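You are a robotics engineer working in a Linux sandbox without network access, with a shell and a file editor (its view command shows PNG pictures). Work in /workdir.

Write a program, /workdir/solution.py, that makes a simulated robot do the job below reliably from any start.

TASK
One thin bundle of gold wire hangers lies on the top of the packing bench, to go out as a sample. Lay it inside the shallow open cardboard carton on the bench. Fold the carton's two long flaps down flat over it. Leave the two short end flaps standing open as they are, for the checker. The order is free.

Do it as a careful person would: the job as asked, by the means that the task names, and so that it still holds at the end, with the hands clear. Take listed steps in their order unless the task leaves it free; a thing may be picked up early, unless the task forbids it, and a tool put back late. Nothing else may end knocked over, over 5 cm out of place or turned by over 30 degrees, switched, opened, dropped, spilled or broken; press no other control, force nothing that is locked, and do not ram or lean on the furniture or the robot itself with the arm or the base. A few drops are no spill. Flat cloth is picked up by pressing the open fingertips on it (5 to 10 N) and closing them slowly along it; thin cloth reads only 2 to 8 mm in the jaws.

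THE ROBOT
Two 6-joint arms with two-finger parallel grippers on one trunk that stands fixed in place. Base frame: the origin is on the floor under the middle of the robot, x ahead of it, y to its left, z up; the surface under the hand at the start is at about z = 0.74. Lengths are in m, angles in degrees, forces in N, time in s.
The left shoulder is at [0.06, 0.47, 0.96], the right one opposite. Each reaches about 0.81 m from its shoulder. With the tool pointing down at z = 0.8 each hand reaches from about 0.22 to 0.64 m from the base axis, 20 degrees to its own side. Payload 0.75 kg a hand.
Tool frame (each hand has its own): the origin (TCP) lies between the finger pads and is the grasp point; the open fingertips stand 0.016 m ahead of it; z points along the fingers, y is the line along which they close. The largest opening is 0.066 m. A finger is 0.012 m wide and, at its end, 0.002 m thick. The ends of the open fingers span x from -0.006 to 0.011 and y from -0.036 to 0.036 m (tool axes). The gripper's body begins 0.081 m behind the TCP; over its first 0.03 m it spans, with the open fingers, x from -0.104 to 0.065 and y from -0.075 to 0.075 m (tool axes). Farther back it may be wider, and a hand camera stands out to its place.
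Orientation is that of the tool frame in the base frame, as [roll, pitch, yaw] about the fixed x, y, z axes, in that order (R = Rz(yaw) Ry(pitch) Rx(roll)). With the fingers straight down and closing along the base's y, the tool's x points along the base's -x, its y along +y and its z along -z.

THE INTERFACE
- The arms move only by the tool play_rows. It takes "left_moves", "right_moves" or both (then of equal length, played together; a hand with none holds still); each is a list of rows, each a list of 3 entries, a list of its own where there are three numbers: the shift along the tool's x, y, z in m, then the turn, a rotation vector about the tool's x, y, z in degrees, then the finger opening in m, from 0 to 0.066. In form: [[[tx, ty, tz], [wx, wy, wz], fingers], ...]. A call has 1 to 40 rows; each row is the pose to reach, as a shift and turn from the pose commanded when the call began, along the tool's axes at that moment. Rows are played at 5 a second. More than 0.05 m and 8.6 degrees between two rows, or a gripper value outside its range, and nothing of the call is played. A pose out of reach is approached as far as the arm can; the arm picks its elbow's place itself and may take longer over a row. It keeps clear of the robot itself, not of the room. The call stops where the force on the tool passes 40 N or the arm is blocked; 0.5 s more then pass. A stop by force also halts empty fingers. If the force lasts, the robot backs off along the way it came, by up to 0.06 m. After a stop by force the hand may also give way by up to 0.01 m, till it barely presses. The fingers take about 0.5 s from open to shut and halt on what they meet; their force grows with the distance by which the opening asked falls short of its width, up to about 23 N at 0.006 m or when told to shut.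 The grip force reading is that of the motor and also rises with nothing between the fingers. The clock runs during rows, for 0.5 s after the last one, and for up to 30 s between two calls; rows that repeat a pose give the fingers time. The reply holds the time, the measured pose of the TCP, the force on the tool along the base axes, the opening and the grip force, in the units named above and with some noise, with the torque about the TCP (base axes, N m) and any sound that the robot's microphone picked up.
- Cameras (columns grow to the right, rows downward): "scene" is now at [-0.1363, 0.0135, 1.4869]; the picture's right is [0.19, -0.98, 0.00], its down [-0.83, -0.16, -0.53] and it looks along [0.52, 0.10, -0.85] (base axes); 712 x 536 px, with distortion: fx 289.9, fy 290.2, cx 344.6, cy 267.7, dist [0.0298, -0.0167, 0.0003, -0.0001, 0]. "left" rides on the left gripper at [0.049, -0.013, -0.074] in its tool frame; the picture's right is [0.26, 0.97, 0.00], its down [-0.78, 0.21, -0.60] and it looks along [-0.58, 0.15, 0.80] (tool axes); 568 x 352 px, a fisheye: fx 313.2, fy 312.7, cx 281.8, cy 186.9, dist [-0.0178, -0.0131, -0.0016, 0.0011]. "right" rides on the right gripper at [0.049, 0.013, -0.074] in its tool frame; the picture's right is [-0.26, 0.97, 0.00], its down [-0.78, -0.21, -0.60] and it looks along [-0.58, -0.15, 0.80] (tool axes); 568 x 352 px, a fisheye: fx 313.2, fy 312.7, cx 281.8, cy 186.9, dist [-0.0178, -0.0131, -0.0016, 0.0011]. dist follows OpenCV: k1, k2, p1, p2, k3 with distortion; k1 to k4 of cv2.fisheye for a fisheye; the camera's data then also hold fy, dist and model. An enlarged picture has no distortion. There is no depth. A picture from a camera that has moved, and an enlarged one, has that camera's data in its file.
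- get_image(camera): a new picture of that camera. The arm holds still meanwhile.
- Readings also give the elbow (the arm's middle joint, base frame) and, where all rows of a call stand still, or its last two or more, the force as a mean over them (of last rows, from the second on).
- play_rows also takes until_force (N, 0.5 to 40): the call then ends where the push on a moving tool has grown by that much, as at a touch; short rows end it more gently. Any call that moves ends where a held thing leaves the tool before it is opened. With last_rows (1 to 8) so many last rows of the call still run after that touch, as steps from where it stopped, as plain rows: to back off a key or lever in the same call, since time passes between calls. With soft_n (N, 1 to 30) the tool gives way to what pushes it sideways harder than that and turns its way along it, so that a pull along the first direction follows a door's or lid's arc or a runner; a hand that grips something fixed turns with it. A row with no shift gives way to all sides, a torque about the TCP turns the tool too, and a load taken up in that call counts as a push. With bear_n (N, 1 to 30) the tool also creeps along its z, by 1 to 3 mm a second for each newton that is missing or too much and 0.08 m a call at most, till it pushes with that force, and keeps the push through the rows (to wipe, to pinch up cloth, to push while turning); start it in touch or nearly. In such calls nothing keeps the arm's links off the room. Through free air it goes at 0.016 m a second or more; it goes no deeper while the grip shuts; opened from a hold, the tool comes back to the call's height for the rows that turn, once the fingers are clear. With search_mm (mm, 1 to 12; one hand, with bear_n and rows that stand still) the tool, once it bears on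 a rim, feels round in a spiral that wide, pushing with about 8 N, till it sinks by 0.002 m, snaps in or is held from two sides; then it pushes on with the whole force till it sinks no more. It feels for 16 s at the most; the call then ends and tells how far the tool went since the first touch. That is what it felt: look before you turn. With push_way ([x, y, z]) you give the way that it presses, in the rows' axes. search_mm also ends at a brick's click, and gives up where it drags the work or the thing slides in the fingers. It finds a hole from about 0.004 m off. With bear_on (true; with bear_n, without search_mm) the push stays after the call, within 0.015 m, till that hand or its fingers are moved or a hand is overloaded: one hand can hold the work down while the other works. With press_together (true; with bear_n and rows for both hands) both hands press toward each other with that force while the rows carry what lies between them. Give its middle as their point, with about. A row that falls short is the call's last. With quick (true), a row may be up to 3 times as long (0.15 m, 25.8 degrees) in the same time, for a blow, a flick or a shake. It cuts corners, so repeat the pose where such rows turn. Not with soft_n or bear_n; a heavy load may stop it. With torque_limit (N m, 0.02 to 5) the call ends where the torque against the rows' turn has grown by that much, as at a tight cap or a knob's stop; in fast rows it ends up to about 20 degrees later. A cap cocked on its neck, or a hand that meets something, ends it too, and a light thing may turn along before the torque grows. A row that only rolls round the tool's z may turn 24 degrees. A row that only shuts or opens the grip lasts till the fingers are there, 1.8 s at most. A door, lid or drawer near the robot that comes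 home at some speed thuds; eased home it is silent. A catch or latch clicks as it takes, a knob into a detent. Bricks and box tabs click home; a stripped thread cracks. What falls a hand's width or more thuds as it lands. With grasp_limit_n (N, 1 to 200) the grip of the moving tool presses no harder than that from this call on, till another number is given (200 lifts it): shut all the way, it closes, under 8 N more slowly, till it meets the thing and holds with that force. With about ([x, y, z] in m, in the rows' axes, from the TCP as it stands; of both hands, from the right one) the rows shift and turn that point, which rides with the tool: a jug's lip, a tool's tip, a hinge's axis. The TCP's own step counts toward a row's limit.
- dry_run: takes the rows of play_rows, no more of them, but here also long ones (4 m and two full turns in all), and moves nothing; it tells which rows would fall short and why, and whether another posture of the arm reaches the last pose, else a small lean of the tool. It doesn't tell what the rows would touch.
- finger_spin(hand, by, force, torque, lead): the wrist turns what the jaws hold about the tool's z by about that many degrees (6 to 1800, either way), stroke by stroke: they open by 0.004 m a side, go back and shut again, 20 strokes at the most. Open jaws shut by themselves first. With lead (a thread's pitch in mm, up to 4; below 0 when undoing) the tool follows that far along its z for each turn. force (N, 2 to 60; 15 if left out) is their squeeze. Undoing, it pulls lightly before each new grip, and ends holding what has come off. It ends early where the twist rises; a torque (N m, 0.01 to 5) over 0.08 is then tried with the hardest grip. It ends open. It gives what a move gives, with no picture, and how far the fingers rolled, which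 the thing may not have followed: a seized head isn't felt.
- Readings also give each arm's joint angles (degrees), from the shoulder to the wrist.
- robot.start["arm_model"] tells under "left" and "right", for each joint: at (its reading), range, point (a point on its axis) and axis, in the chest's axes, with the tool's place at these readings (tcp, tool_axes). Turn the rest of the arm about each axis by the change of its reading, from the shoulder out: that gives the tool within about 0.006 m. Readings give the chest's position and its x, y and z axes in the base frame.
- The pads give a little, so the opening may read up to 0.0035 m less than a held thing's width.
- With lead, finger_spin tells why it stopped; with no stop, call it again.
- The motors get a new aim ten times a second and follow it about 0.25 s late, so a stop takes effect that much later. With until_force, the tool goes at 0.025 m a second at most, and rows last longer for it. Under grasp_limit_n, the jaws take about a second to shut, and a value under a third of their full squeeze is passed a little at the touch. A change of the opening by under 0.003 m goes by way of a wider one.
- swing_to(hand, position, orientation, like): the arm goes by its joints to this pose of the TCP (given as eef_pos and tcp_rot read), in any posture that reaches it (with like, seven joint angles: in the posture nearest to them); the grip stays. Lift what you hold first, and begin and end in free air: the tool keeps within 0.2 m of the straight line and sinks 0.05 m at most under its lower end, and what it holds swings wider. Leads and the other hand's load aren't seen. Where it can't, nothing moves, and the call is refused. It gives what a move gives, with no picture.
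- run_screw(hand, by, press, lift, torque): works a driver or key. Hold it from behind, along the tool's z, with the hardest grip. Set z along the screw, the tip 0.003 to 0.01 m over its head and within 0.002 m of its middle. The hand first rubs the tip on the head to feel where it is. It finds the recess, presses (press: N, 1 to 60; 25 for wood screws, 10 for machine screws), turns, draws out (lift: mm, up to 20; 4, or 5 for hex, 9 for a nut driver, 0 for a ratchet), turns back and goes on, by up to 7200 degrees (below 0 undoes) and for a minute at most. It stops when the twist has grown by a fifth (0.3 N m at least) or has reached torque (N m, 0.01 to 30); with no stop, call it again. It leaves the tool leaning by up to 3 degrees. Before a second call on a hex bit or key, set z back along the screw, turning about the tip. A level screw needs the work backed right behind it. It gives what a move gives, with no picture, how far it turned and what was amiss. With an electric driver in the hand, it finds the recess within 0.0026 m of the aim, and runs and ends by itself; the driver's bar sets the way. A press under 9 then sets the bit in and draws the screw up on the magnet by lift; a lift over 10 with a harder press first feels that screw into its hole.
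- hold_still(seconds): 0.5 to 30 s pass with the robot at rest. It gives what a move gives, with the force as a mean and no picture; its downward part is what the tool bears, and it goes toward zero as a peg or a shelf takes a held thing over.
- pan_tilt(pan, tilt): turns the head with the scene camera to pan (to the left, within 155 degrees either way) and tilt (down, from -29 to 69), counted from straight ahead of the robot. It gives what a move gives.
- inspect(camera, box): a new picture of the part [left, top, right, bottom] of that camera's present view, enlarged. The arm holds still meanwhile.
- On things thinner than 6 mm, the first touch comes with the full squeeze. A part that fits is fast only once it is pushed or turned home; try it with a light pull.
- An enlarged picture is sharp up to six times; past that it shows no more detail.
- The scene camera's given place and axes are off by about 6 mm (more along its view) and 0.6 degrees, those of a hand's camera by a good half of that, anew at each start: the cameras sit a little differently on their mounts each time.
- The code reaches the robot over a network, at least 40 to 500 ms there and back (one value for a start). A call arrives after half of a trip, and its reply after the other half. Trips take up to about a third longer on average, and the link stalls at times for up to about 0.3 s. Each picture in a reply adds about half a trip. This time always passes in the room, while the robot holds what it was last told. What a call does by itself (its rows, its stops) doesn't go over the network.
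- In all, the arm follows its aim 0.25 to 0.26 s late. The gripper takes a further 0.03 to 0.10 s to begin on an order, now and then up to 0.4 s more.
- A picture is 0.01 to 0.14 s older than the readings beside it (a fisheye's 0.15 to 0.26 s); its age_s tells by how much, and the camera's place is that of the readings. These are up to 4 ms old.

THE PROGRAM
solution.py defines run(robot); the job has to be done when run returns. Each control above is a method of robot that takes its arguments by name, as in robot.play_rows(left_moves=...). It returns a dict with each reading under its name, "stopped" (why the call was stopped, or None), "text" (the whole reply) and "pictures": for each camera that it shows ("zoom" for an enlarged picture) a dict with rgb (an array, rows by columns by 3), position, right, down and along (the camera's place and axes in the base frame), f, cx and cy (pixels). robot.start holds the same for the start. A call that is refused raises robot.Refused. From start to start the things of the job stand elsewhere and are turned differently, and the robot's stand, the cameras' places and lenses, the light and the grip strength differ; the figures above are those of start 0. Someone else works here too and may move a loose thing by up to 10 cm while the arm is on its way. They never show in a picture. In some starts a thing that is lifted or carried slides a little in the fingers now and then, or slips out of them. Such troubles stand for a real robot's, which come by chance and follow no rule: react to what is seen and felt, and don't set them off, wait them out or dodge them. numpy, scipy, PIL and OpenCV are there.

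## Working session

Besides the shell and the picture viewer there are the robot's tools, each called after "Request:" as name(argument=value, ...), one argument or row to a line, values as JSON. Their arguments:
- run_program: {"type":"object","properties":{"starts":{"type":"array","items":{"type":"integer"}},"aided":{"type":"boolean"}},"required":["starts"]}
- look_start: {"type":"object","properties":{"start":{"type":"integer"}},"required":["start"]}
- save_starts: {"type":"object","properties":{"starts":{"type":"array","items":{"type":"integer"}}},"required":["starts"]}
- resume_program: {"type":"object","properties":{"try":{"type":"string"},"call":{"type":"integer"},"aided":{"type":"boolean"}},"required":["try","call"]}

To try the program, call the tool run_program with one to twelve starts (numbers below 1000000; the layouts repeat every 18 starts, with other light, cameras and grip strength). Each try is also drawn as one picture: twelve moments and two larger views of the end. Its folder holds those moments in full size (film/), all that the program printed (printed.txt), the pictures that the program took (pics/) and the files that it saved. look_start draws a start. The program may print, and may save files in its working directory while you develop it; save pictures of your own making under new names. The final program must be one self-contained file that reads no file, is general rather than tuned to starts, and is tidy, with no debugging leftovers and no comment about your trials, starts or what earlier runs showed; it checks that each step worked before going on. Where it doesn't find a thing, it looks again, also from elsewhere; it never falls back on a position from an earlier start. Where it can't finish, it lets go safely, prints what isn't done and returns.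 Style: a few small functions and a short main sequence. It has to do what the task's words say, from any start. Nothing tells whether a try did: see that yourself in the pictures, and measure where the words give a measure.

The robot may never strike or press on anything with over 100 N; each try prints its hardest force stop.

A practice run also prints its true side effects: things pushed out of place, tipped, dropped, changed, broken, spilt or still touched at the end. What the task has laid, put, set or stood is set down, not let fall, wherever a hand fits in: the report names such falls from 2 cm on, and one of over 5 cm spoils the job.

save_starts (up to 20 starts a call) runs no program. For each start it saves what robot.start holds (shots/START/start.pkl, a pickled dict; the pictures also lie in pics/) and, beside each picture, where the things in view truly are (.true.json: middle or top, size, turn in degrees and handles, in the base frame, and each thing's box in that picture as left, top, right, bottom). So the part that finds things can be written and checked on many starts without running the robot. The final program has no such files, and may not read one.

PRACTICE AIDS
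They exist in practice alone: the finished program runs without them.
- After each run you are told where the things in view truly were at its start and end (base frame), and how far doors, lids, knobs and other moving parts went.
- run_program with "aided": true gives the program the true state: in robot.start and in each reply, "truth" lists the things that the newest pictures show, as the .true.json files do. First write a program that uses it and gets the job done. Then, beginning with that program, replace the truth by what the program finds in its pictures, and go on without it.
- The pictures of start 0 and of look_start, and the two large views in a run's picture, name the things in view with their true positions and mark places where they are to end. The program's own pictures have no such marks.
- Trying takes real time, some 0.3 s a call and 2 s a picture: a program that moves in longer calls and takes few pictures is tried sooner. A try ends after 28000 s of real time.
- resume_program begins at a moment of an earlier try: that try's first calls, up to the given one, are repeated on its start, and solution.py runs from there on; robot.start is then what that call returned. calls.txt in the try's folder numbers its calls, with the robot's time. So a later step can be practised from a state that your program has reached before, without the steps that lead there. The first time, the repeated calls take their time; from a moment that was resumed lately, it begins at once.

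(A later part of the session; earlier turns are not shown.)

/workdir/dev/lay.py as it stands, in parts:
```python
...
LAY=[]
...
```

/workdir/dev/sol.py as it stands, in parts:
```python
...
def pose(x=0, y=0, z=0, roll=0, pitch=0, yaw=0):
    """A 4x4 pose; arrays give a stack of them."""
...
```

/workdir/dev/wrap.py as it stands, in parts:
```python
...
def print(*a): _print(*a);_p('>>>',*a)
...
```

```bash
cd /workdir; for s in 011_start36 011_start39 012_start40 012_start41 012_start46 012_start47 012_start48; do echo == $s; grep -A3 'pick_up/take/grip' runs/$s/dev.txt | cut -c1-200; done; cat dev/util.py dev/logs.py
```

```text
== 011_start36
== 011_start39
== 012_start40
#20 t43 pick_up/take/grip l at [0.3813, 0.5399, 0.7691] err [ 3 -6  0] [-1.3 -0.5 -0. ] F [0 0 6] w 0.0071 q [-28  23 130  50  36  47]  | B [0.38, 0.504, 0.754] -90.0 tilt 0 z[0.74, 0.768] C [0.432, -
#21 t44 pick_up l at [0.3729, 0.5388, 0.8044] err [ -5  -7 -14] [-1.9  1.7 -0.8] F [  0  -3 -19] w 0.0076 q [-28  16 130  41  42  57]  
#22 t47 pick_up l at [0.3735, 0.5448, 1.0009] err [ -5  -1 -18] [-2.   1.9 -0.8] F [  2  -1 -16] w 0.0077 q [-29  -7 113  27  76  82]  
  #24 pic zoom pick_up/look_at_held B [0.371, 0.513, 0.982] -88.0 tilt 5 z[0.951, 1.013] C [0.432, -0.068] -116.0 fl [-10.0, -20.0, -30.0, None]
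== 012_start41
#23 t49 pick_up/take/grip l at [0.4333, 0.5379, 0.7694] err [ 1 -4  1] [-1.2 -0.2  0.5] F [-2  2  6] w 0.0071 q [-24  27 121  48  36  54]  | B [0.428, 0.503, 0.754] -90.0 tilt 0 z[0.74, 0.768] C [0.46
#24 t50 pick_up l at [0.4256, 0.5365, 0.8007] err [ -7  -6 -18] [-1.4  1.6 -0.9] F [  9   3 -19] w 0.0091 q [-24  21 121  41  41  62]  
#25 t53 pick_up l at [0.4307, 0.5419, 0.9978] err [ -2   0 -21] [-1.8  2.3 -0.8] F [  3   0 -17] w 0.0092 q [-24   2 104  27  73  86]  
  #27 pic zoom pick_up/look_at_held B [0.425, 0.515, 0.976] -87.0 tilt 12 z[0.935, 1.016] C [0.46, -0.132] 173.0 fl [-10.0, -20.0, -30.0, None]
== 012_start46
#17 t40 pick_up/take/grip l at [0.4831, 0.4302, 0.7668] err [4 3 4] [ 0.3 -0.7  0.1] F [2 0 6] w 0.0064 q [ -6  31 113  47  34  72]  | B [0.477, 0.403, 0.754] -90.0 tilt 0 z[0.74, 0.768] C [0.526, -0.
#18 t42 pick_up l at [0.4736, 0.4311, 0.795] err [ -6   4 -18] [ 0.8  1.9 -0.5] F [ 11   0 -18] w 0.0076 q [ -6  26 113  39  39  80]  
#19 t45 pick_up l at [0.4785, 0.4304, 0.9896] err [ -1   3 -23] [ 0.8  2.7 -0.4] F [ -1   0 -19] w 0.0075 q [ -6   7  98  25  69 103]  
  #21 pic zoom pick_up/look_at_held B [0.474, 0.405, 0.975] -87.0 tilt 5 z[0.946, 1.003] C [0.526, -0.219] 17.0 fl [-10.0, -20.0, None, -30.0]
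== 012_start47
#17 t38 pick_up/take/grip l at [0.4335, 0.5266, 0.7649] err [ 1 -5  2] [-1.  -0.3 -0.1] F [-5 -2  6] w 0.0069 q [-22  28 118  43  40  57]  | B [0.428, 0.503, 0.754] -90.0 tilt 0 z[0.74, 0.768] C [0.45
#18 t39 pick_up l at [0.4255, 0.5256, 0.7951] err [ -7  -6 -18] [-1.6  1.8 -0.9] F [  6   1 -19] w 0.0101 q [-22  24 118  38  45  63]  
#19 t42 pick_up l at [0.4313, 0.5324, 0.9912] err [ -1   1 -22] [-1.6  2.3 -0.9] F [  2   0 -16] w 0.0118 q [-23   4 102  26  77  84]  
  #21 pic zoom pick_up/look_at_held B [0.429, 0.508, 0.977] -87.0 tilt 20 z[0.923, 1.031] C [0.459, -0.129] 150.0 fl [-10.0, -20.0, -30.0, None]
== 012_start48
#20 t41 pick_up/take/grip l at [0.4795, 0.5359, 0.7571] err [-2 -6 -1] [-1.2  0.1 -0.2] F [-10  -4   4] w 0.0067 q [-20  34 107  40  42  61]  | B [0.478, 0.503, 0.754] -90.0 tilt 0 z[0.74, 0.768] C [0
#21 t43 pick_up l at [0.4719, 0.5341, 0.7849] err [-10  -8 -23] [-1.8  2.4 -1. ] F [ -1  -2 -18] w 0.0074 q [-20  30 107  35  47  66]  
#22 t45 pick_up l at [0.4796, 0.5414, 0.9811] err [ -2  -1 -27] [-1.8  2.7 -0.9] F [  0  -1 -18] w 0.0076 q [-21  13  92  26  76  84]  
  #24 pic zoom pick_up/look_at_held B [0.479, 0.508, 0.976] -88.0 tilt 5 z[0.949, 1.003] C [0.472, -0.033] 9.0 fl [-10.0, -20.0, None, -30.0]
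--
#71 t142 pick_up/take/grip r at [0.4441, -0.0527, 0.7884] err [ -2  -4 -14] [-1.2  0.4 -0. ] F [15 28 -4] w 0.0046 q [ 61  67  39 -41  88  74]  | B [0.478, -0.043, 0.797] -171.0 tilt 22 z[0.748, 0.846
#72 t143 pick_up r at [0.4406, -0.0572, 0.7929] err [ -5  -9 -60] [-2.7  1.5 -0. ] F [3 4 0] w 0.0046 q [ 61  67  40 -41  89  73] STOP stopped in row 5 (right hand): the force on the tool passed its l
#73 t145 pick_up r at [0.4393, -0.0595, 0.7947] err [ -7 -11 -58] [-3.5  2.5 -0.1] F [ -9 -16   0] w 0.0046 q [ 61  66  40 -40  90  72] STOP stopped in row 8 (right hand): the force on the tool passed
#74 t148 pick_up r at [0.439, -0.0578, 0.8036] err [ -7  -9 -49] [-3.6  2.9  0.2] F [ -5 -10  -1] w 0.0043 q [ 61  66  39 -40  91  70] STOP stopped in row 13 (right hand): the force on the tool passed
--
#114 t213 pick_up/take/grip r at [0.4508, -0.0314, 0.8315] err [  4 -23   5] [ 13.1 -14.2  -5.8] F [-4 -6 -1] w 0.0001 q [ 61  71  23 -40  95  65] STOP stopped in row 2 (right hand): the held thing le
>>> Setback: the right hand closed on nothing
#115 t215 let_go/grip r at [0.4505, -0.0319, 0.8281] err [ 0 -1 -3] [-0.1 -0.  -0.1] F [ -6 -12  -1] w 0.0504 q [ 61  71  24 -40  95  66]  | B [0.48, -0.037, 0.796] -170.0 tilt 22 z[0.748, 0.844] C [0
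#116 t216 let_go/park r at [0.4492, -0.0342, 0.8833] err [  -2   -3 -117] [-0.8  0.6  0.2] F [ 0 -2 -6] w 0.0504 q [ 61  70  14 -41 103  58]  
import json, numpy as np, cv2, glob, pickle
from PIL import Image
def load(path):
    path=path.replace('.png','')
    d=json.load(open(path+'.json'))
    for k in ('position','right','down','along','dist'):
        if k in d: d[k]=np.array(d[k],float)
    d['rgb']=np.array(Image.open(path+'.png').convert('RGB'))
    return d
def project(p,P):
    P=np.asarray(P,float)
    Q=(P-p['position'])@np.array([p['right'],p['down'],p['along']]).T
    x,y=Q[...,0]/Q[...,2],Q[...,1]/Q[...,2]
    if 'dist' in p:
        k=p['dist']; r2=x*x+y*y
        if p.get('model')=='fisheye':
            r=np.sqrt(r2)+1e-12; t=np.arctan(r); s=t*(1+k[0]*t**2+k[1]*t**4+k[2]*t**6+k[3]*t**8)/r
            x,y=x*s,y*s
        else:
            s=1+k[0]*r2+k[1]*r2**2+k[4]*r2**3
            x,y=x*s+2*k[2]*x*y+k[3]*(r2+2*x*x),y*s+k[2]*(r2+2*y*y)+2*k[3]*x*y
    return np.stack([p['cx']+p['f']*x,p['cy']+p.get('fy',p['f'])*y],-1)
def onplane(p,uv,z):
    uv=np.asarray(uv,float)
    d=((uv[...,:1]-p['cx'])/p['f'])*p['right']+((uv[...,1:]-p['cy'])/p['f'])*p['down']+p['along']
    return p['position']+d*((z-p['position'][2])/d[...,2:])
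def topview(p,z,x0,x1,y0,y1,s=0.0005):
    xs=np.arange(x1,x0,-s); ys=np.arange(y1,y0,-s)
    X,Y=np.meshgrid(xs,ys,indexing='ij')
    uv=project(p,np.stack([X,Y,np.full_like(X,z)],-1)).astype(np.float32)
    return cv2.remap(p['rgb'],uv[...,0],uv[...,1],cv2.INTER_CUBIC)
def save(a,n): Image.fromarray(a).save(n)
def montage(files,out,cols=2,scale=1.0):
    ims=[Image.open(f).convert('RGB') if isinstance(f,str) else Image.fromarray(f) for f in files]
    w=int(max(i.width for i in ims)*scale);h=int(max(i.height for i in ims)*scale)
    W=Image.new('RGB',(w*cols,h*((len(ims)+cols-1)//cols)))
    for k,i in enumerate(ims): W.paste(i.resize((int(i.width*scale),int(i.height*scale)),Image.LANCZOS),((k%cols)*w,(k//cols)*h))
    W.save(out)
import pickle,glob,re
def logs(pat):
    for f in sorted(glob.glob('/workdir/runs/%s/log.pkl'%pat)):
        for k,l in enumerate(pickle.load(open(f,'rb'))):
            l['run']=f.split('/')[-2];l['k']=k
            yield l
def tr(l,name):
    out={}
    for t in l['truth'] or []:
        if t['name']==name: out.update(t)
    return outgrep: runs/011_start36/dev.txt: No such file or directory
grep: runs/011_start39/dev.txt: No such file or directory
```

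```bash
cd /workdir; cut -c1-260 runs/012_start48/dev.txt | sed -n 14,90p
```

```text
    fit bundle score 0.62 state [  0.476   0.511   0.751   2.88    0.678 -92.255] d [-6.  18.6 -3.8  2.6  1.  -2.1]
#15 t35 pick_up/take l at [0.479, 0.5333, 0.8047] err [ 1 -5 -2] [-1.4  0.2 -0.2] F [7 2 3] w 0.055 q [-20  28 107  36  48  66]  
  #17 pic left pick_up/take B [0.478, 0.503, 0.754] -90.0 tilt 0 z[0.74, 0.768] C [0.472, -0.033] 9.0 fl [-10.0, -20.0, None, -30.0]
    fit bundle score 0.62 state [  0.476   0.51    0.751   2.611   0.785 -92.334] d [-0.4 -0.6  0.1 -0.3  0.1 -0.1]
#18 t38 pick_up/take l at [0.4797, 0.5351, 0.7822] err [ 0 -6  1] [-1.3  0.  -0.3] F [-1 -1  6] w 0.055 q [-20  31 108  38  44  63]  
#19 t39 pick_up/take l at [0.478, 0.5345, 0.7576] err [-4 -8  0] [-1.6  0.5 -0.3] F [-11  -4   6] w 0.055 q [-20  34 108  40  42  61]  
#20 t41 pick_up/take/grip l at [0.4795, 0.5359, 0.7571] err [-2 -6 -1] [-1.2  0.1 -0.2] F [-10  -4   4] w 0.0067 q [-20  34 107  40  42  61]  | B [0.478, 0.503, 0.754] -90.0 tilt 0 z[0.74, 0.768] C [0.472, -0.033] 9.0 fl [-10.0, -20.0, None, -30.0]
#21 t43 pick_up l at [0.4719, 0.5341, 0.7849] err [-10  -8 -23] [-1.8  2.4 -1. ] F [ -1  -2 -18] w 0.0074 q [-20  30 107  35  47  66]  
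#22 t45 pick_up l at [0.4796, 0.5414, 0.9811] err [ -2  -1 -27] [-1.8  2.7 -0.9] F [  0  -1 -18] w 0.0076 q [-21  13  92  26  76  84]  
  #24 pic zoom pick_up/look_at_held B [0.479, 0.508, 0.976] -88.0 tilt 5 z[0.949, 1.003] C [0.472, -0.033] 9.0 fl [-10.0, -20.0, None, -30.0]
    track bundle score 0.57 state [  0.482   0.5     0.977   4.598   1.203 -88.702] d [  9.3 -15.9   1.9  -2.4   0.9   4.4]
#25 t55 hand_over l at [0.3213, 0.0393, 1.0166] err [-1  5 -8] [ 1.3 -0.4 -0.5] F [-14  16 -15] w 0.0076 q [ 51  17  79  20  68 148]  
  #27 pic zoom hand_over/look_at_held B [0.315, 0.009, 1.012] -101.0 tilt 5 z[0.99, 1.034] C [0.472, -0.033] 9.0 fl [-10.0, -20.0, -30.0, -30.0]
    track bundle score 0.63 state [   0.314    0.004    1.019   -4.692   -1.392 -101.995] d [  5.2 -10.9   7.2  -2.8   1.2   3.6]
#28 t60 hand_over r at [0.2846, -0.1234, 1.1213] err [-3 -4  3] [-0.1 -0.2 -0.6] F [ -5 -10  -7] w 0.0662 q [56 -5 88  2 72  5]  
#29 t62 hand_over r at [0.298, -0.0512, 1.0821] err [-2 -4  2] [-0.1 -0.1 -0.2] F [ -6 -13  -6] w 0.0662 q [60  7 80  0 68  8]  
  #31 pic right hand_over/take B [0.315, 0.008, 1.013] -101.0 tilt 4 z[0.991, 1.034] C [0.472, -0.033] 9.0 fl [-10.0, -20.0, -30.0, -30.0]
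    fit bundle score 0.36 state [  0.312   0.003   1.013  -2.638  -1.933 -97.386] d [-1.7 -1.1 -5.5  2.1 -0.5  4.6]
#32 t64 hand_over/take r at [0.3, -0.0452, 1.078] err [-2 -1  6] [ 0.4 -0.2 -0.3] F [-4 -6  1] w 0.0662 q [60  8 80  0 66  3]  
  #34 pic right hand_over/take B [0.315, 0.007, 1.013] -101.0 tilt 4 z[0.991, 1.034] C [0.472, -0.033] 9.0 fl [-10.0, -20.0, -30.0, -30.0]
    fit bundle score 0.34 state [  0.313   0.003   1.013  -2.583  -1.532 -97.379] d [ 0.6  0.3 -0.2  0.1  0.4  0. ]
#35 t68 hand_over/take r at [0.3072, -0.0338, 1.0443] err [-3 -1  9] [ 0.6 -0.5  0.1] F [-2  1  6] w 0.0662 q [60 11 83  0 61  2]  
#36 t69 hand_over/take r at [0.3141, -0.0246, 1.0195] err [-3  0  8] [ 0.4 -0.4  0.3] F [-1  0  5] w 0.0662 q [60 14 83  1 58  2]  
#37 t71 hand_over/take/grip r at [0.3144, -0.0237, 1.0184] err [-2  1  7] [ 0.6 -0.5  0.4] F [-1  1  5] w 0.0069 q [60 14 83  1 57  2]  | B [0.315, 0.007, 1.012] -101.0 tilt 4 z[0.991, 1.034] C [0.472, -0.033] 9.0 fl [-10.0, -20.0, -30.0, -30.0]
#38 t73 hand_over/grip l at [0.3214, 0.0352, 1.0194] err [-1  1 -5] [ 0.8  0.1 -0.2] F [-6  7 -8] w 0.0499 q [ 52  18  78  21  68 148]  | B [0.317, 0.006, 1.0] -104.0 tilt 5 z[0.967, 1.033] C [0.472, -0.033] 9.0 fl [-10.0, -20.0, -30.0, -30.0]
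#39 t74 hand_over l at [0.3308, 0.0646, 1.0816] err [  2  -5 -14] [ 1.5  0.9 -0.2] F [-2  0 -9] w 0.0499 q [ 48  15  70  21  81 149]  
#40 t75 hand_over/park l at [0.3306, 0.0649, 1.0828] err [  1  -4 -13] [ 1.5  0.9 -0.2] F [ -2   2 -10] w 0.0499 q [ 48  15  70  21  81 149]  
#41 t78 hand_over/park l at [0.3013, 0.4489, 1.0777] err [ 1 -1 -2] [-1.1  0.9  0.1] F [11 -1  8] w 0.0661 q [  4 -22 108   1  94   4]  
  #43 pic zoom lay_in/look_at_held B [0.318, 0.005, 0.997] -104.0 tilt 5 z[0.963, 1.031] C [0.472, -0.033] 9.0 fl [-10.0, -20.0, -30.0, -30.0]
    track bundle score 0.63 state [   0.32    -0.001    1.       3.601   -2.26  -101.98 ] d [ 5.7 -2.9  1.4 -0.8  0.9 -5.2]
#44 t85 lay_in r at [0.4518, -0.0508, 0.999] err [ -3   1 -10] [-1.1  1.5  1.4] F [-17 -28  -9] w 0.008 q [ 57  47  34 -30  95  60]  | B [0.48, -0.043, 0.988] -171.0 tilt 16 z[0.935, 1.04] C [0.472, -0.033] 9.0 fl [-10.0, -20.0, -30.0, -30.0]
  #46 pic zoom lay_in B [0.48, -0.043, 0.988] -171.0 tilt 16 z[0.935, 1.04] C [0.472, -0.033] 9.0 fl [-10.0, -20.0, -30.0, -30.0]
    track carton score 0.53 state [  0.48   -0.044   0.814   0.54   -0.662   8.701 -12.547 -18.62  -37.91  -29.148] d [ 0.6 -1.3 -1.1  0.   0.  -0.4]
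    track bundle score 0.48 state [   0.479   -0.048    0.994   15.709   -3.62  -171.629] d [ 1.8 -1.6  0.6 -0.1 -1.9 -2. ]
#47 t95 lay_in r at [0.4518, -0.0551, 0.928] err [ -5  -1 -33] [-4.7  5.3  0.7] F [-15 -25  -3] w 0.008 q [ 57  47  48 -31  86  66] STOP stopped in row 5 (right hand): the force on the tool passed its limit at 40 N (the readings are from after the stop); the c
#48 t96 lay_in r at [0.4528, -0.0561, 0.9125] err [ -4  -2 -48] [-4.8  4.8  0.7] F [-5 -7  1] w 0.008 q [ 57  47  50 -32  83  68] STOP stopped in row 6 (right hand): the force on the tool passed its limit at 40 N (the readings are from after the stop); the com
#49 t99 lay_in r at [0.4518, -0.0577, 0.905] err [ -5  -4 -56] [-5.3  4.7  0.7] F [-5 -6  0] w 0.008 q [ 57  47  52 -32  82  68] STOP stopped in row 11 (right hand): the force on the tool passed its limit at 40 N (the readings are from after the stop); the com
>>> Setback: the right arm is blocked
#50 t101 let_go/grip r at [0.4536, -0.058, 0.9065] err [2 0 1] [ 0.1 -0.6 -0.4] F [-5 -8 -2] w 0.0499 q [ 57  47  52 -33  82  69]  | B [0.478, -0.044, 0.797] -171.0 tilt 22 z[0.748, 0.846] C [0.472, -0.034] 9.0 fl [-10.0, -46.5, -30.0, -30.0]
#51 t102 let_go/park r at [0.4529, -0.0591, 0.9943] err [ 1 -1 -6] [-0.5 -0.3 -0.6] F [ -6 -10  -7] w 0.0499 q [ 57  47  34 -33  97  60]  
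#52 t106 let_go/park r at [0.1985, -0.3299, 1.118] err [-2  0 -2] [ 0.6 -1.5 -0.5] F [6 8 6] w 0.0656 q [ 46 -30 107  -1 102  46]  
#53 t107 let_go/grip l at [0.3, 0.4506, 1.0769] err [ 0  1 -3] [-1.   0.9  0.2] F [-1  0 -1] w 0.0501 q [  4 -22 109   1  94   4]  | B [0.478, -0.044, 0.797] -171.0 tilt 22 z[0.748, 0.846] C [0.472, -0.034] 9.0 fl [-10.0, -46.5, None, -30.0]
#54 t108 let_go/park l at [0.3, 0.4505, 1.0769] err [ 0  1 -3] [-0.9  0.9  0.2] F [-1  1 -1] w 0.0501 q [  4 -22 109   1  94   4]  
#55 t109 let_go/park l at [0.3, 0.4505, 1.0769] err [ 0  1 -3] [-0.9  0.9  0.2] F [-4  1 -4] w 0.0657 q [  4 -22 109   1  94   4]  
  #57 pic scene find B [0.478, -0.044, 0.797] -171.0 tilt 22 z[0.748, 0.846] C [0.472, -0.034] 9.0 fl [-10.0, -46.5, None, -30.0]
  #58 pic zoom find B [0.478, -0.044, 0.797] -171.0 tilt 22 z[0.748, 0.846] C [0.472, -0.034] 9.0 fl [-10.0, -46.5, None, -30.0]
    fit carton score 0.63 state [  0.479  -0.044   0.816   0.476  -0.92    9.023 -11.647 -45.515 -40.011 -22.542] d [ 0.1 -0.5 -3.3  0.2 -0.3  0.1]
  #60 pic scene find B [0.478, -0.044, 0.797] -171.0 tilt 22 z[0.748, 0.846] C [0.472, -0.034] 9.0 fl [-10.0, -46.5, None, -30.0]
  #61 pic zoom find B [0.478, -0.044, 0.797] -171.0 tilt 22 z[0.748, 0.846] C [0.472, -0.034] 9.0 fl [-10.0, -46.5, None, -30.0]
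    fit bundle score 0.55 state [   0.488   -0.053    0.794   18.806   -0.171 -170.783] d [-17.4   1.1  18.7   9.6   1.2  -0.7]
#62 t130 pick_up r at [0.4599, -0.0625, 1.0104] err [-1 -4  9] [ 1.3 -0.8 -0.3] F [-4 -7  1] w 0.0656 q [ 58  56  16 -41 107  58]  
#63 t133 pick_up r at [0.462, -0.0571, 0.8658] err [ 1  2 15] [ 1.3 -1.  -0.5] F [2 4 6] w 0.0548 q [ 58  56  46 -39  85  77]  
  #65 pic right pick_up/take B [0.478, -0.044, 0.797] -171.0 tilt 22 z[0.748, 0.846] C [0.472, -0.034] 9.0 fl [-10.0, -46.5, -30.0, -30.0]
    fit bundle score 0.46 state [   0.474   -0.042    0.8     24.922   -1.4   -169.   ] d [-14.3  10.7   6.4   6.1  -1.2   1.8]
#66 t136 pick_up/take r at [0.445, -0.033, 0.8502] err [ 3 -2  9] [ 1.1 -0.8 -0.4] F [-10 -22   3] w 0.0548 q [ 62  70  23 -42  98  67]  
  #68 pic right pick_up/take B [0.478, -0.043, 0.797] -171.0 tilt 22 z[0.748, 0.846] C [0.472, -0.034] 9.0 fl [-17.8, -46.5, -30.0, -30.0]
    fit bundle score 0.26 state [   0.474   -0.041    0.8     24.578   -1.867 -168.729] d [ 0.7  0.5 -0.5 -0.3 -0.5  0.3]
#69 t139 pick_up/take r at [0.4441, -0.037, 0.8219] err [1 1 5] [ 0.3 -0.9 -0.3] F [ 6 12  1] w 0.0548 q [ 62  69  29 -42  94  70]  
#70 t140 pick_up/take r at [0.4439, -0.0526, 0.7892] err [ -2  -4 -14] [-1.3  0.4 -0.2] F [16 31 -9] w 0.0548 q [ 61  68  39 -41  88  74]  
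#71 t142 pick_up/take/grip r at [0.4441, -0.0527, 0.7884] err [ -2  -4 -14] [-1.2  0.4 -0. ] F [15 28 -4] w 0.0046 q [ 61  67  39 -41  88  74]  | B [0.478, -0.043, 0.797] -171.0 tilt 22 z[0.748, 0.846] C [0.472, -0.034] 9.0 fl [-35.6, -46.5, -30.0, -30.0]
#72 t143 pick_up r at [0.4406, -0.0572, 0.7929] err [ -5  -9 -60] [-2.7  1.5 -0. ] F [3 4 0] w 0.0046 q [ 61  67  40 -41  89  73] STOP stopped in row 5 (right hand): the force on the tool passed its limit at 40 N (the readings are from after the stop); the com
#73 t145 pick_up r at [0.4393, -0.0595, 0.7947] err [ -7 -11 -58] [-3.5  2.5 -0.1] F [ -9 -16   0] w 0.0046 q [ 61  66  40 -40  90  72] STOP stopped in row 8 (right hand): the force on the tool passed its limit at 40 N (the readings are from after the stop); t
#74 t148 pick_up r at [0.439, -0.0578, 0.8036] err [ -7  -9 -49] [-3.6  2.9  0.2] F [ -5 -10  -1] w 0.0043 q [ 61  66  39 -40  91  70] STOP stopped in row 13 (right hand): the force on the tool passed its limit at 40 N (the readings are from after the stop); t
>>> Setback: the right arm is blocked
#75 t150 let_go r at [0.4331, -0.0655, 0.8228] err [ -13  -17 -230] [-8.2  6.3  0.9] F [ 1  2 -1] w 0.0044 q [ 61  66  36 -40  97  64] STOP stopped in row 6 (right hand): the force on the tool passed its limit at 40 N (the readings are from after the stop); th
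#76 t153 let_go r at [0.4296, -0.0669, 0.847] err [ -16  -18 -206] [-10.5   8.7   1.2] F [ 2  4 -1] w 0.0044 q [ 61  66  32 -40 103  59] STOP stopped in row 11 (right hand): the force on the tool passed its limit at 40 N (the readings are from after the stop);
#77 t157 let_go r at [0.4375, -0.0598, 0.9366] err [  -9  -11 -116] [-6.6  5.2  1. ] F [-2 -4 -9] w 0.0045 q [ 61  66  14 -44 112  50]  
#78 t158 let_go r at [0.4333, -0.0638, 0.8828] err [-13 -15  60] [-10.3   8.    1.5] F [ -8 -15  -5] w 0.0045 q [ 61  66  25 -42 107  54] STOP stopped in row 3 (right hand): the force on the tool passed its limit at 40 N (the readings are from after the stop);
#79 t160 let_go r at [0.4442, -0.0514, 0.8124] err [ -2  -3 -10] [-1.4  1.2  0.1] F [ 1  5 -8] w 0.0045 q [ 61  66  38 -40  90  72]  
#80 t162 let_go/lower r at [0.4447, -0.0506, 0.8118] err [-1 -2 -5] [-0.9  1.   0. ] F [-1  2 -5] w 0.0045 q [ 61  66  38 -40  90  72]  
#81 t162 let_go/lower r at [0.4454, -0.0494, 0.8111] err [-1 -1  0] [-0.5  0.7  0.1] F [-12 -19  -2] w 0.0045 q [ 61  66  38 -40  89  72]  
#82 t163 let_go/lower r at [0.4454, -0.0496, 0.8049] err [-1 -1  0] [-0.5  0.7 -0. ] F [-14 -22  -2] w 0.0045 q [ 61  66  38 -40  89  73]  
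#83 t164 let_go/lower r at [0.446, -0.0489, 0.8013] err [0 0 2] [-0.3  0.5 -0.2] F [-18 -28   1] w 0.0045 q [ 61  67  38 -40  89  73]  
#84 t165 let_go/lower r at [0.4476, -0.0475, 0.8002] err [2 1 7] [ 0.2  0.1 -0.1] F [-1  0  2] w 0.0045 q [ 61  67  38 -41  88  74]  
#85 t166 let_go/lower r at [0.4477, -0.0485, 0.7954] err [2 0 9] [ 0.  -0.2 -0.3] F [-13 -22   4] w 0.0045 q [ 61  67  38 -41  88  74]  
#86 t167 let_go/lower r at [0.4482, -0.049, 0.7886] err [2 0 8] [ 0.3 -0.5 -0.6] F [-16 -26   5] w 0.0044 q [ 61  68  38 -41  87  75]  
#87 t168 let_go/lower r at [0.4487, -0.0484, 0.7878] err [ 3  0 13] [ 0.3 -0.7 -0.6] F [-17 -26   9] w 0.0044 q [ 61  68  37 -41  87  75]  
```

```bash
cd /workdir; grep -c STOP runs/012_*/dev.txt; for s in 41 47; do grep ' lay_in.* r at' runs/012_start$s/dev.txt | cut -c1-215; done; ls runs/012_start37; sed -n 15,20p runs/012_start37/calls.txt | cut -c1-400; cat dev/lay.py; cat dev/ik.py
```

```text
runs/012_start37/dev.txt:4
runs/012_start40/dev.txt:0
runs/012_start41/dev.txt:0
runs/012_start46/dev.txt:0
runs/012_start47/dev.txt:0
runs/012_start48/dev.txt:10
#47 t100 lay_in r at [0.4265, -0.1486, 0.9951] err [-4  1 -8] [-1.1  1.7  1.1] F [-13 -18 -12] w 0.0087 q [ 52  26  70 -29  86  86]  | B [0.46, -0.147, 0.99] 175.0 tilt 20 z[0.936, 1.044] C [0.46, -0.132] 173.0 fl [
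#50 t110 lay_in r at [0.435, -0.1432, 0.9531] err [-4  0 -3] [-0.4  1.   0.7] F [ 0  2 -1] w 0.0087 q [ 51  29  73 -26  80  89]  | B [0.469, -0.142, 0.947] 173.0 tilt 17 z[0.902, 0.992] C [0.46, -0.132] 173.0 fl [-1
#53 t121 lay_in r at [0.4361, -0.1409, 0.897] err [-3  3 -3] [-0.6  1.1  0.6] F [ 2  2 -2] w 0.0087 q [ 51  33  77 -26  73  92]  | B [0.47, -0.139, 0.889] 173.0 tilt 16 z[0.848, 0.93] C [0.46, -0.132] 173.0 fl [-10.
#56 t131 lay_in r at [0.4355, -0.1446, 0.8566] err [-4  1 -4] [-0.6  1.3  0.7] F [ 0  0 -1] w 0.0087 q [ 51  35  81 -27  66  95]  | B [0.469, -0.142, 0.849] 174.0 tilt 16 z[0.809, 0.889] C [0.46, -0.132] 173.0 fl [-
#59 t141 lay_in r at [0.4375, -0.1438, 0.8277] err [-3  2 -2] [-0.4  1.1  0.4] F [ 0  3 -1] w 0.0088 q [ 50  38  82 -28  63  98]  | B [0.471, -0.141, 0.82] 174.0 tilt 17 z[0.773, 0.868] C [0.463, -0.132] 174.0 fl [-
#60 t142 lay_in r at [0.4389, -0.1369, 0.8111] err [-3 -5 -6] [-0.6  1.3  0.2] F [-13 -17  -3] w 0.0088 q [ 51  41  80 -28  63  98]  | B [0.472, -0.134, 0.803] 174.0 tilt 17 z[0.756, 0.851] C [0.463, -0.134] 173.0 f
#61 t144 lay_in r at [0.4402, -0.1283, 0.799] err [-1 -2 -3] [-0.8  0.8  0.1] F [0 0 0] w 0.0087 q [ 51  42  81 -28  58 100]  | B [0.474, -0.124, 0.791] 174.0 tilt 14 z[0.748, 0.834] C [0.464, -0.127] 174.0 fl [-10.
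#62 t145 lay_in r at [0.4374, -0.1316, 0.7709] err [-2 -2 -6] [-1.1  0.5 -0.5] F [ 8 12 -1] w 0.0074 q [ 50  42  87 -28  48 104]  | B [0.47, -0.126, 0.761] 175.0 tilt 0 z[0.748, 0.775] C [0.464, -0.126] 174.0 fl [-1
#63 t147 lay_in r at [0.4417, -0.1297, 0.771] err [1 1 4] [-0.8 -0.2  0. ] F [ 3  6 10] w 0.0085 q [ 48  40  91 -27  40 104]  | B [0.473, -0.122, 0.761] 174.0 tilt 0 z[0.748, 0.775] C [0.466, -0.125] 174.0 fl [-10.3
#64 t148 lay_in/lower r at [0.4424, -0.129, 0.7708] err [ 2  1 10] [-0.3 -0.4  0. ] F [-3  0 13] w 0.0086 q [ 48  40  91 -28  39 104]  | B [0.474, -0.122, 0.761] 174.0 tilt 0 z[0.748, 0.775] C [0.466, -0.124] 174.0 
#65 t149 lay_in/lower r at [0.4439, -0.128, 0.7707] err [ 3  2 16] [ 0.3 -0.8 -0.1] F [-5 -3 19] w 0.0085 q [ 48  40  91 -28  38 104]  | B [0.476, -0.12, 0.761] 174.0 tilt 0 z[0.748, 0.775] C [0.468, -0.123] 174.0 f
#66 t151 lay_in/grip r at [0.4448, -0.1255, 0.7681] err [ 4  5 13] [ 1.  -1.   0.1] F [-4 -3 12] w 0.0294 q [ 48  40  91 -28  37 105]  | B [0.476, -0.12, 0.761] 174.0 tilt 0 z[0.748, 0.775] C [0.468, -0.123] 174.0 f
#67 t154 lay_in/park r at [0.4411, -0.1296, 0.9817] err [  0   1 -18] [-1.3  1.4 -0.2] F [ 1  0 -8] w 0.0296 q [ 48  23  75 -17  71  88]  | B [0.476, -0.12, 0.761] 174.0 tilt 0 z[0.748, 0.775] C [0.468, -0.123] 174.
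#68 t157 lay_in/park r at [0.2021, -0.3288, 1.1192] err [ 2  1 -1] [-0.  -0.4 -0.2] F [6 7 7] w 0.0656 q [ 45 -29 106   0 103  45]  | B [0.476, -0.12, 0.761] 174.0 tilt 0 z[0.748, 0.775] C [0.468, -0.123] 174.0 fl [
#41 t84 lay_in r at [0.438, -0.1317, 0.9944] err [-3  2 -9] [-0.9  1.6  1.4] F [-21 -28  -9] w 0.0085 q [ 52  44  41 -30 109  98]  | B [0.463, -0.143, 0.985] 150.0 tilt 20 z[0.935, 1.035] C [0.459, -0.129] 150.0 fl 
#44 t93 lay_in r at [0.444, -0.1274, 0.9448] err [ -1   0 -12] [-1.2  2.1  0.6] F [11 14  1] w 0.0085 q [ 52  44  50 -29 100 107]  | B [0.468, -0.14, 0.936] 148.0 tilt 17 z[0.894, 0.978] C [0.459, -0.129] 150.0 fl [
#47 t103 lay_in r at [0.4427, -0.1245, 0.9077] err [-1 -1 -4] [-0.4  1.6  0.6] F [ 4  6 -1] w 0.0084 q [ 53  44  57 -29  92 111]  | B [0.468, -0.137, 0.899] 149.0 tilt 15 z[0.859, 0.94] C [0.459, -0.129] 150.0 fl [-
#50 t113 lay_in r at [0.4411, -0.1233, 0.861] err [-2 -1 -4] [-0.2  1.4  0.4] F [5 5 1] w 0.0084 q [ 53  47  60 -29  86 114]  | B [0.466, -0.136, 0.853] 149.0 tilt 15 z[0.812, 0.894] C [0.459, -0.129] 150.0 fl [-10.
#53 t122 lay_in r at [0.4403, -0.1224, 0.8286] err [-3  0 -4] [-0.2  1.5  0.5] F [ 4  4 -1] w 0.0084 q [ 53  50  61 -29  83 116]  | B [0.466, -0.135, 0.82] 149.0 tilt 15 z[0.78, 0.861] C [0.459, -0.129] 150.0 fl [-1
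#54 t123 lay_in r at [0.4462, -0.1146, 0.8134] err [-4 -3 -9] [-0.7  1.8  0.6] F [-19 -26   0] w 0.0084 q [ 53  54  56 -29  84 115]  | B [0.472, -0.128, 0.805] 149.0 tilt 16 z[0.764, 0.846] C [0.461, -0.126] 149.0 f
#55 t124 lay_in r at [0.4479, -0.1103, 0.7961] err [ -4  -1 -11] [-0.9  1.9  0.6] F [ 7 10  0] w 0.0084 q [ 53  54  59 -29  79 118]  | B [0.473, -0.123, 0.788] 149.0 tilt 13 z[0.751, 0.825] C [0.463, -0.121] 149.0 f
#56 t126 lay_in r at [0.4443, -0.1153, 0.7692] err [ -7  -4 -21] [-1.7  2.1 -0.4] F [14 20 -3] w 0.0073 q [ 53  52  68 -30  69 125]  | B [0.47, -0.128, 0.761] 148.0 tilt 0 z[0.748, 0.775] C [0.463, -0.121] 149.0 fl 
#57 t128 lay_in r at [0.4476, -0.1127, 0.7694] err [ -6  -4 -17] [-2.   1.8  0.2] F [10 17  0] w 0.0089 q [ 53  49  74 -32  60 128]  | B [0.474, -0.125, 0.761] 148.0 tilt 0 z[0.748, 0.775] C [0.464, -0.121] 149.0 fl
#58 t128 lay_in/lower r at [0.4485, -0.1118, 0.7695] err [ -6  -3 -11] [-1.7  1.6  0.3] F [1 5 0] w 0.009 q [ 53  49  74 -32  60 128]  | B [0.475, -0.124, 0.761] 149.0 tilt 0 z[0.748, 0.775] C [0.464, -0.121] 149.0 
#59 t130 lay_in/lower r at [0.4496, -0.111, 0.7696] err [-4 -2 -5] [-1.3  1.3  0.3] F [-8 -6  2] w 0.0086 q [ 53  49  74 -32  60 129]  | B [0.476, -0.123, 0.761] 149.0 tilt 0 z[0.748, 0.775] C [0.465, -0.12] 149.0 f
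#60 t131 lay_in/lower r at [0.4513, -0.1092, 0.7693] err [-3  0  1] [-0.8  0.7  0.2] F [-2  1  7] w 0.009 q [ 53  49  74 -33  59 129]  | B [0.478, -0.121, 0.761] 149.0 tilt 0 z[0.748, 0.775] C [0.467, -0.119] 149.0 
#61 t132 lay_in/lower r at [0.4526, -0.1083, 0.7692] err [-1  1  7] [-0.4  0.3  0.2] F [-5 -2 12] w 0.0089 q [ 53  49  74 -33  58 130]  | B [0.48, -0.12, 0.761] 149.0 tilt 0 z[0.748, 0.775] C [0.468, -0.118] 149.0 f
#62 t133 lay_in/lower r at [0.4536, -0.1075, 0.7692] err [ 0  2 13] [-0.1 -0.1  0.1] F [-7 -5 16] w 0.0094 q [ 53  49  74 -33  58 130]  | B [0.481, -0.119, 0.761] 149.0 tilt 0 z[0.748, 0.775] C [0.469, -0.117] 149.0
#63 t134 lay_in/lower r at [0.4546, -0.1066, 0.7685] err [ 1  3 18] [-0.  -0.5  0.1] F [-16 -15  22] w 0.0094 q [ 53  49  74 -34  58 131]  | B [0.482, -0.119, 0.761] 149.0 tilt 0 z[0.748, 0.775] C [0.47, -0.116] 149
#64 t135 lay_in/grip r at [0.46, -0.1023, 0.7706] err [ 6  7 20] [ 0.8 -1.7  0.7] F [-8 -9 16] w 0.0287 q [ 53  50  74 -35  57 131]  | B [0.482, -0.119, 0.761] 149.0 tilt 0 z[0.748, 0.775] C [0.47, -0.116] 149.0 fl 
#65 t138 lay_in/park r at [0.4547, -0.1077, 0.9795] err [  1   1 -20] [-1.7  1.2  0.3] F [-1 -3 -9] w 0.0297 q [ 52  36  57 -28  86 112]  | B [0.481, -0.119, 0.761] 149.0 tilt 0 z[0.748, 0.775] C [0.47, -0.117] 149.
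#66 t141 lay_in/park r at [0.2041, -0.328, 1.1206] err [4 2 1] [ 0.2 -0.3  0. ] F [6 8 8] w 0.0655 q [ 45 -28 105   0 103  45]  | B [0.481, -0.119, 0.761] 149.0 tilt 0 z[0.748, 0.775] C [0.47, -0.117] 149.0 fl [-10.
calls.txt
dev.txt
film
film.png
log.pkl
pics
printed.txt
solution.py
15 35.4 s play_rows
16 36.5 s play_rows
17 38.1 s play_rows
18 39.8 s play_rows
19 41.2 s play_rows
20 42.9 s play_rows
import json,glob,numpy as np
LAY=[]
for i in range(18):
    t=json.load(open(glob.glob('/workdir/shots/%d/pics/*scene*.true.json'%i)[0]))['things']
    d={}
    for x in t: d.setdefault(x['name'],{}).update(x)
    c=d['sample carton'];LAY.append((c['centre'][0],c['centre'][1],c['yaw'],d['thin hanger bundle']['centre']))
from base import *
import pickle
S=pickle.load(open('/workdir/shots/0/start.pkl','rb'))
def fk(side,q,jac=False):
    m=S['arm_model'][side];T=np.eye(4);ax=[];pt=[]
    for a,p,at,qq in zip(m['axis'],m['point'],m['at'],q):
        a=np.array(a,float);p=np.array(p)+[0,0,0.96]
        ax.append(T[:3,:3]@a);pt.append((T@[*p,1])[:3])
        R=rot(a*(qq-at));T=T@pose(p-R@p,R)
    E=T@pose(np.array(m['tcp'])+[0,0,0.96],Rot.from_matrix(np.array(m['tool_axes']).T).as_matrix())
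    if jac: return E,np.array([np.r_[np.cross(a,E[:3,3]-p),0.2*a] for a,p in zip(ax,pt)]).T,pt
    return E
def ik(side,T,q):
    q=np.array(q,float)
    for _ in range(60):
        E,J,_p=fk(side,q,True)
        e=np.r_[T[:3,3]-E[:3,3],0.2*np.radians(rvec(T[:3,:3]@E[:3,:3].T))]
        if np.linalg.norm(e)<1e-4: break
        d=np.degrees(np.linalg.solve(J.T@J+1e-5*np.eye(7),J.T@e));q+=d*min(1,10/np.abs(d).max())
    return q,np.linalg.norm(e)
def follow(side,poses,q=None):
    q=q if q is not None else S['arm_model'][side]['at'];a=fk(side,q);out=[];Q=[]
    for b in poses:
        w=rvec(a[:3,:3].T@b[:3,:3]);d=b[:3,3]-a[:3,3];worst=0
        for k in range(1,16):
            q,e=ik(side,pose(a[:3,3]+d*k/15,a[:3,:3]@rot(w*k/15)),q);Q.append(q);worst=max(worst,e)
        out.append((np.round(np.delete(q,2)).astype(int).tolist(),round(worst,3)));a=b
    return out,np.array(Q)
```

```bash
cd /workdir/dev; cat > t5.py <<'E'
from sol import *
from lay import LAY
np.set_printoptions(suppress=True,precision=3,linewidth=200)
sh=np.array((0.06,-0.47,0.96))
def st(F): return norm((F@[0,0,-0.2,1])[:3]-sh)
for i,(x,y,yaw,b) in enumerate(LAY):
    out=[]
    for pitch in(28,36):
        g=pose(0.028,0.004,0.006,180,pitch,-25)
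        best=min((0,180),key=lambda t:st(pose(x,y,1,yaw=yaw+t)@g)+(abs((yaw+t+280)%360-180)>130))
        for tilt,h in((15,0.245),(0,0.21),(-15,0.245),(15,0.07),(0,0.0)):
            out.append(st(pose(x,y,0.761+h,roll=tilt,yaw=yaw+best)@g))
    print(i,x,y,(yaw+best+180)%360-180,np.array(out),b[:2])
E
python t5.py
```

```text
0 0.397 -0.067 -72.0 [0.453 0.482 0.539 0.401 0.442 0.433 0.461 0.516 0.386 0.426] [0.378, 0.503]
1 0.492 -0.063 -71.0 [0.523 0.557 0.614 0.479 0.522 0.506 0.538 0.594 0.467 0.508] [0.378, 0.453]
2 0.404 -0.043 -74.0 [0.47  0.499 0.554 0.421 0.46  0.449 0.476 0.531 0.404 0.443] [0.378, 0.503]
3 0.436 -0.009 -52.0 [0.542 0.578 0.637 0.5   0.545 0.53  0.564 0.62  0.493 0.535] [0.378, 0.503]
4 0.432 -0.068 -116.0 [0.469 0.471 0.502 0.42  0.429 0.442 0.443 0.474 0.397 0.407] [0.378, 0.503]
5 0.46 -0.132 174.0 [0.565 0.52  0.499 0.524 0.483 0.554 0.513 0.494 0.519 0.482] [0.428, 0.503]
6 0.429 -0.059 -68.0 [0.484 0.516 0.574 0.436 0.479 0.466 0.497 0.553 0.423 0.464] [0.378, 0.503]
7 0.5 -0.078 -70.0 [0.523 0.557 0.615 0.479 0.523 0.507 0.539 0.595 0.468 0.51 ] [0.428, 0.453]
8 0.374 -0.022 -88.0 [0.46  0.478 0.525 0.409 0.437 0.434 0.451 0.498 0.388 0.416] [0.378, 0.553]
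9 0.44 -0.05 -47.0 [0.532 0.567 0.625 0.488 0.533 0.523 0.555 0.611 0.485 0.527] [0.378, 0.503]
10 0.526 -0.219 -163.0 [0.495 0.471 0.476 0.448 0.43  0.472 0.45  0.455 0.43  0.414] [0.478, 0.403]
11 0.459 -0.129 150.0 [0.618 0.568 0.538 0.581 0.534 0.616 0.571 0.544 0.584 0.543] [0.428, 0.503]
12 0.472 -0.033 -171.0 [0.615 0.575 0.557 0.578 0.542 0.601 0.564 0.548 0.569 0.536] [0.478, 0.503]
13 0.444 -0.02 -116.0 [0.511 0.511 0.539 0.466 0.473 0.484 0.484 0.512 0.443 0.451] [0.378, 0.503]
14 0.464 -0.053 -96.0 [0.49  0.51  0.556 0.443 0.472 0.464 0.483 0.529 0.421 0.45 ] [0.378, 0.453]
15 0.473 -0.122 -67.0 [0.486 0.52  0.579 0.438 0.483 0.472 0.504 0.561 0.43  0.472] [0.378, 0.453]
16 0.447 -0.008 -50.0 [0.554 0.59  0.649 0.513 0.558 0.543 0.577 0.633 0.507 0.549] [0.428, 0.503]
17 0.425 -0.009 -61.0 [0.52  0.554 0.612 0.476 0.52  0.504 0.536 0.592 0.465 0.506] [0.378, 0.503]
```

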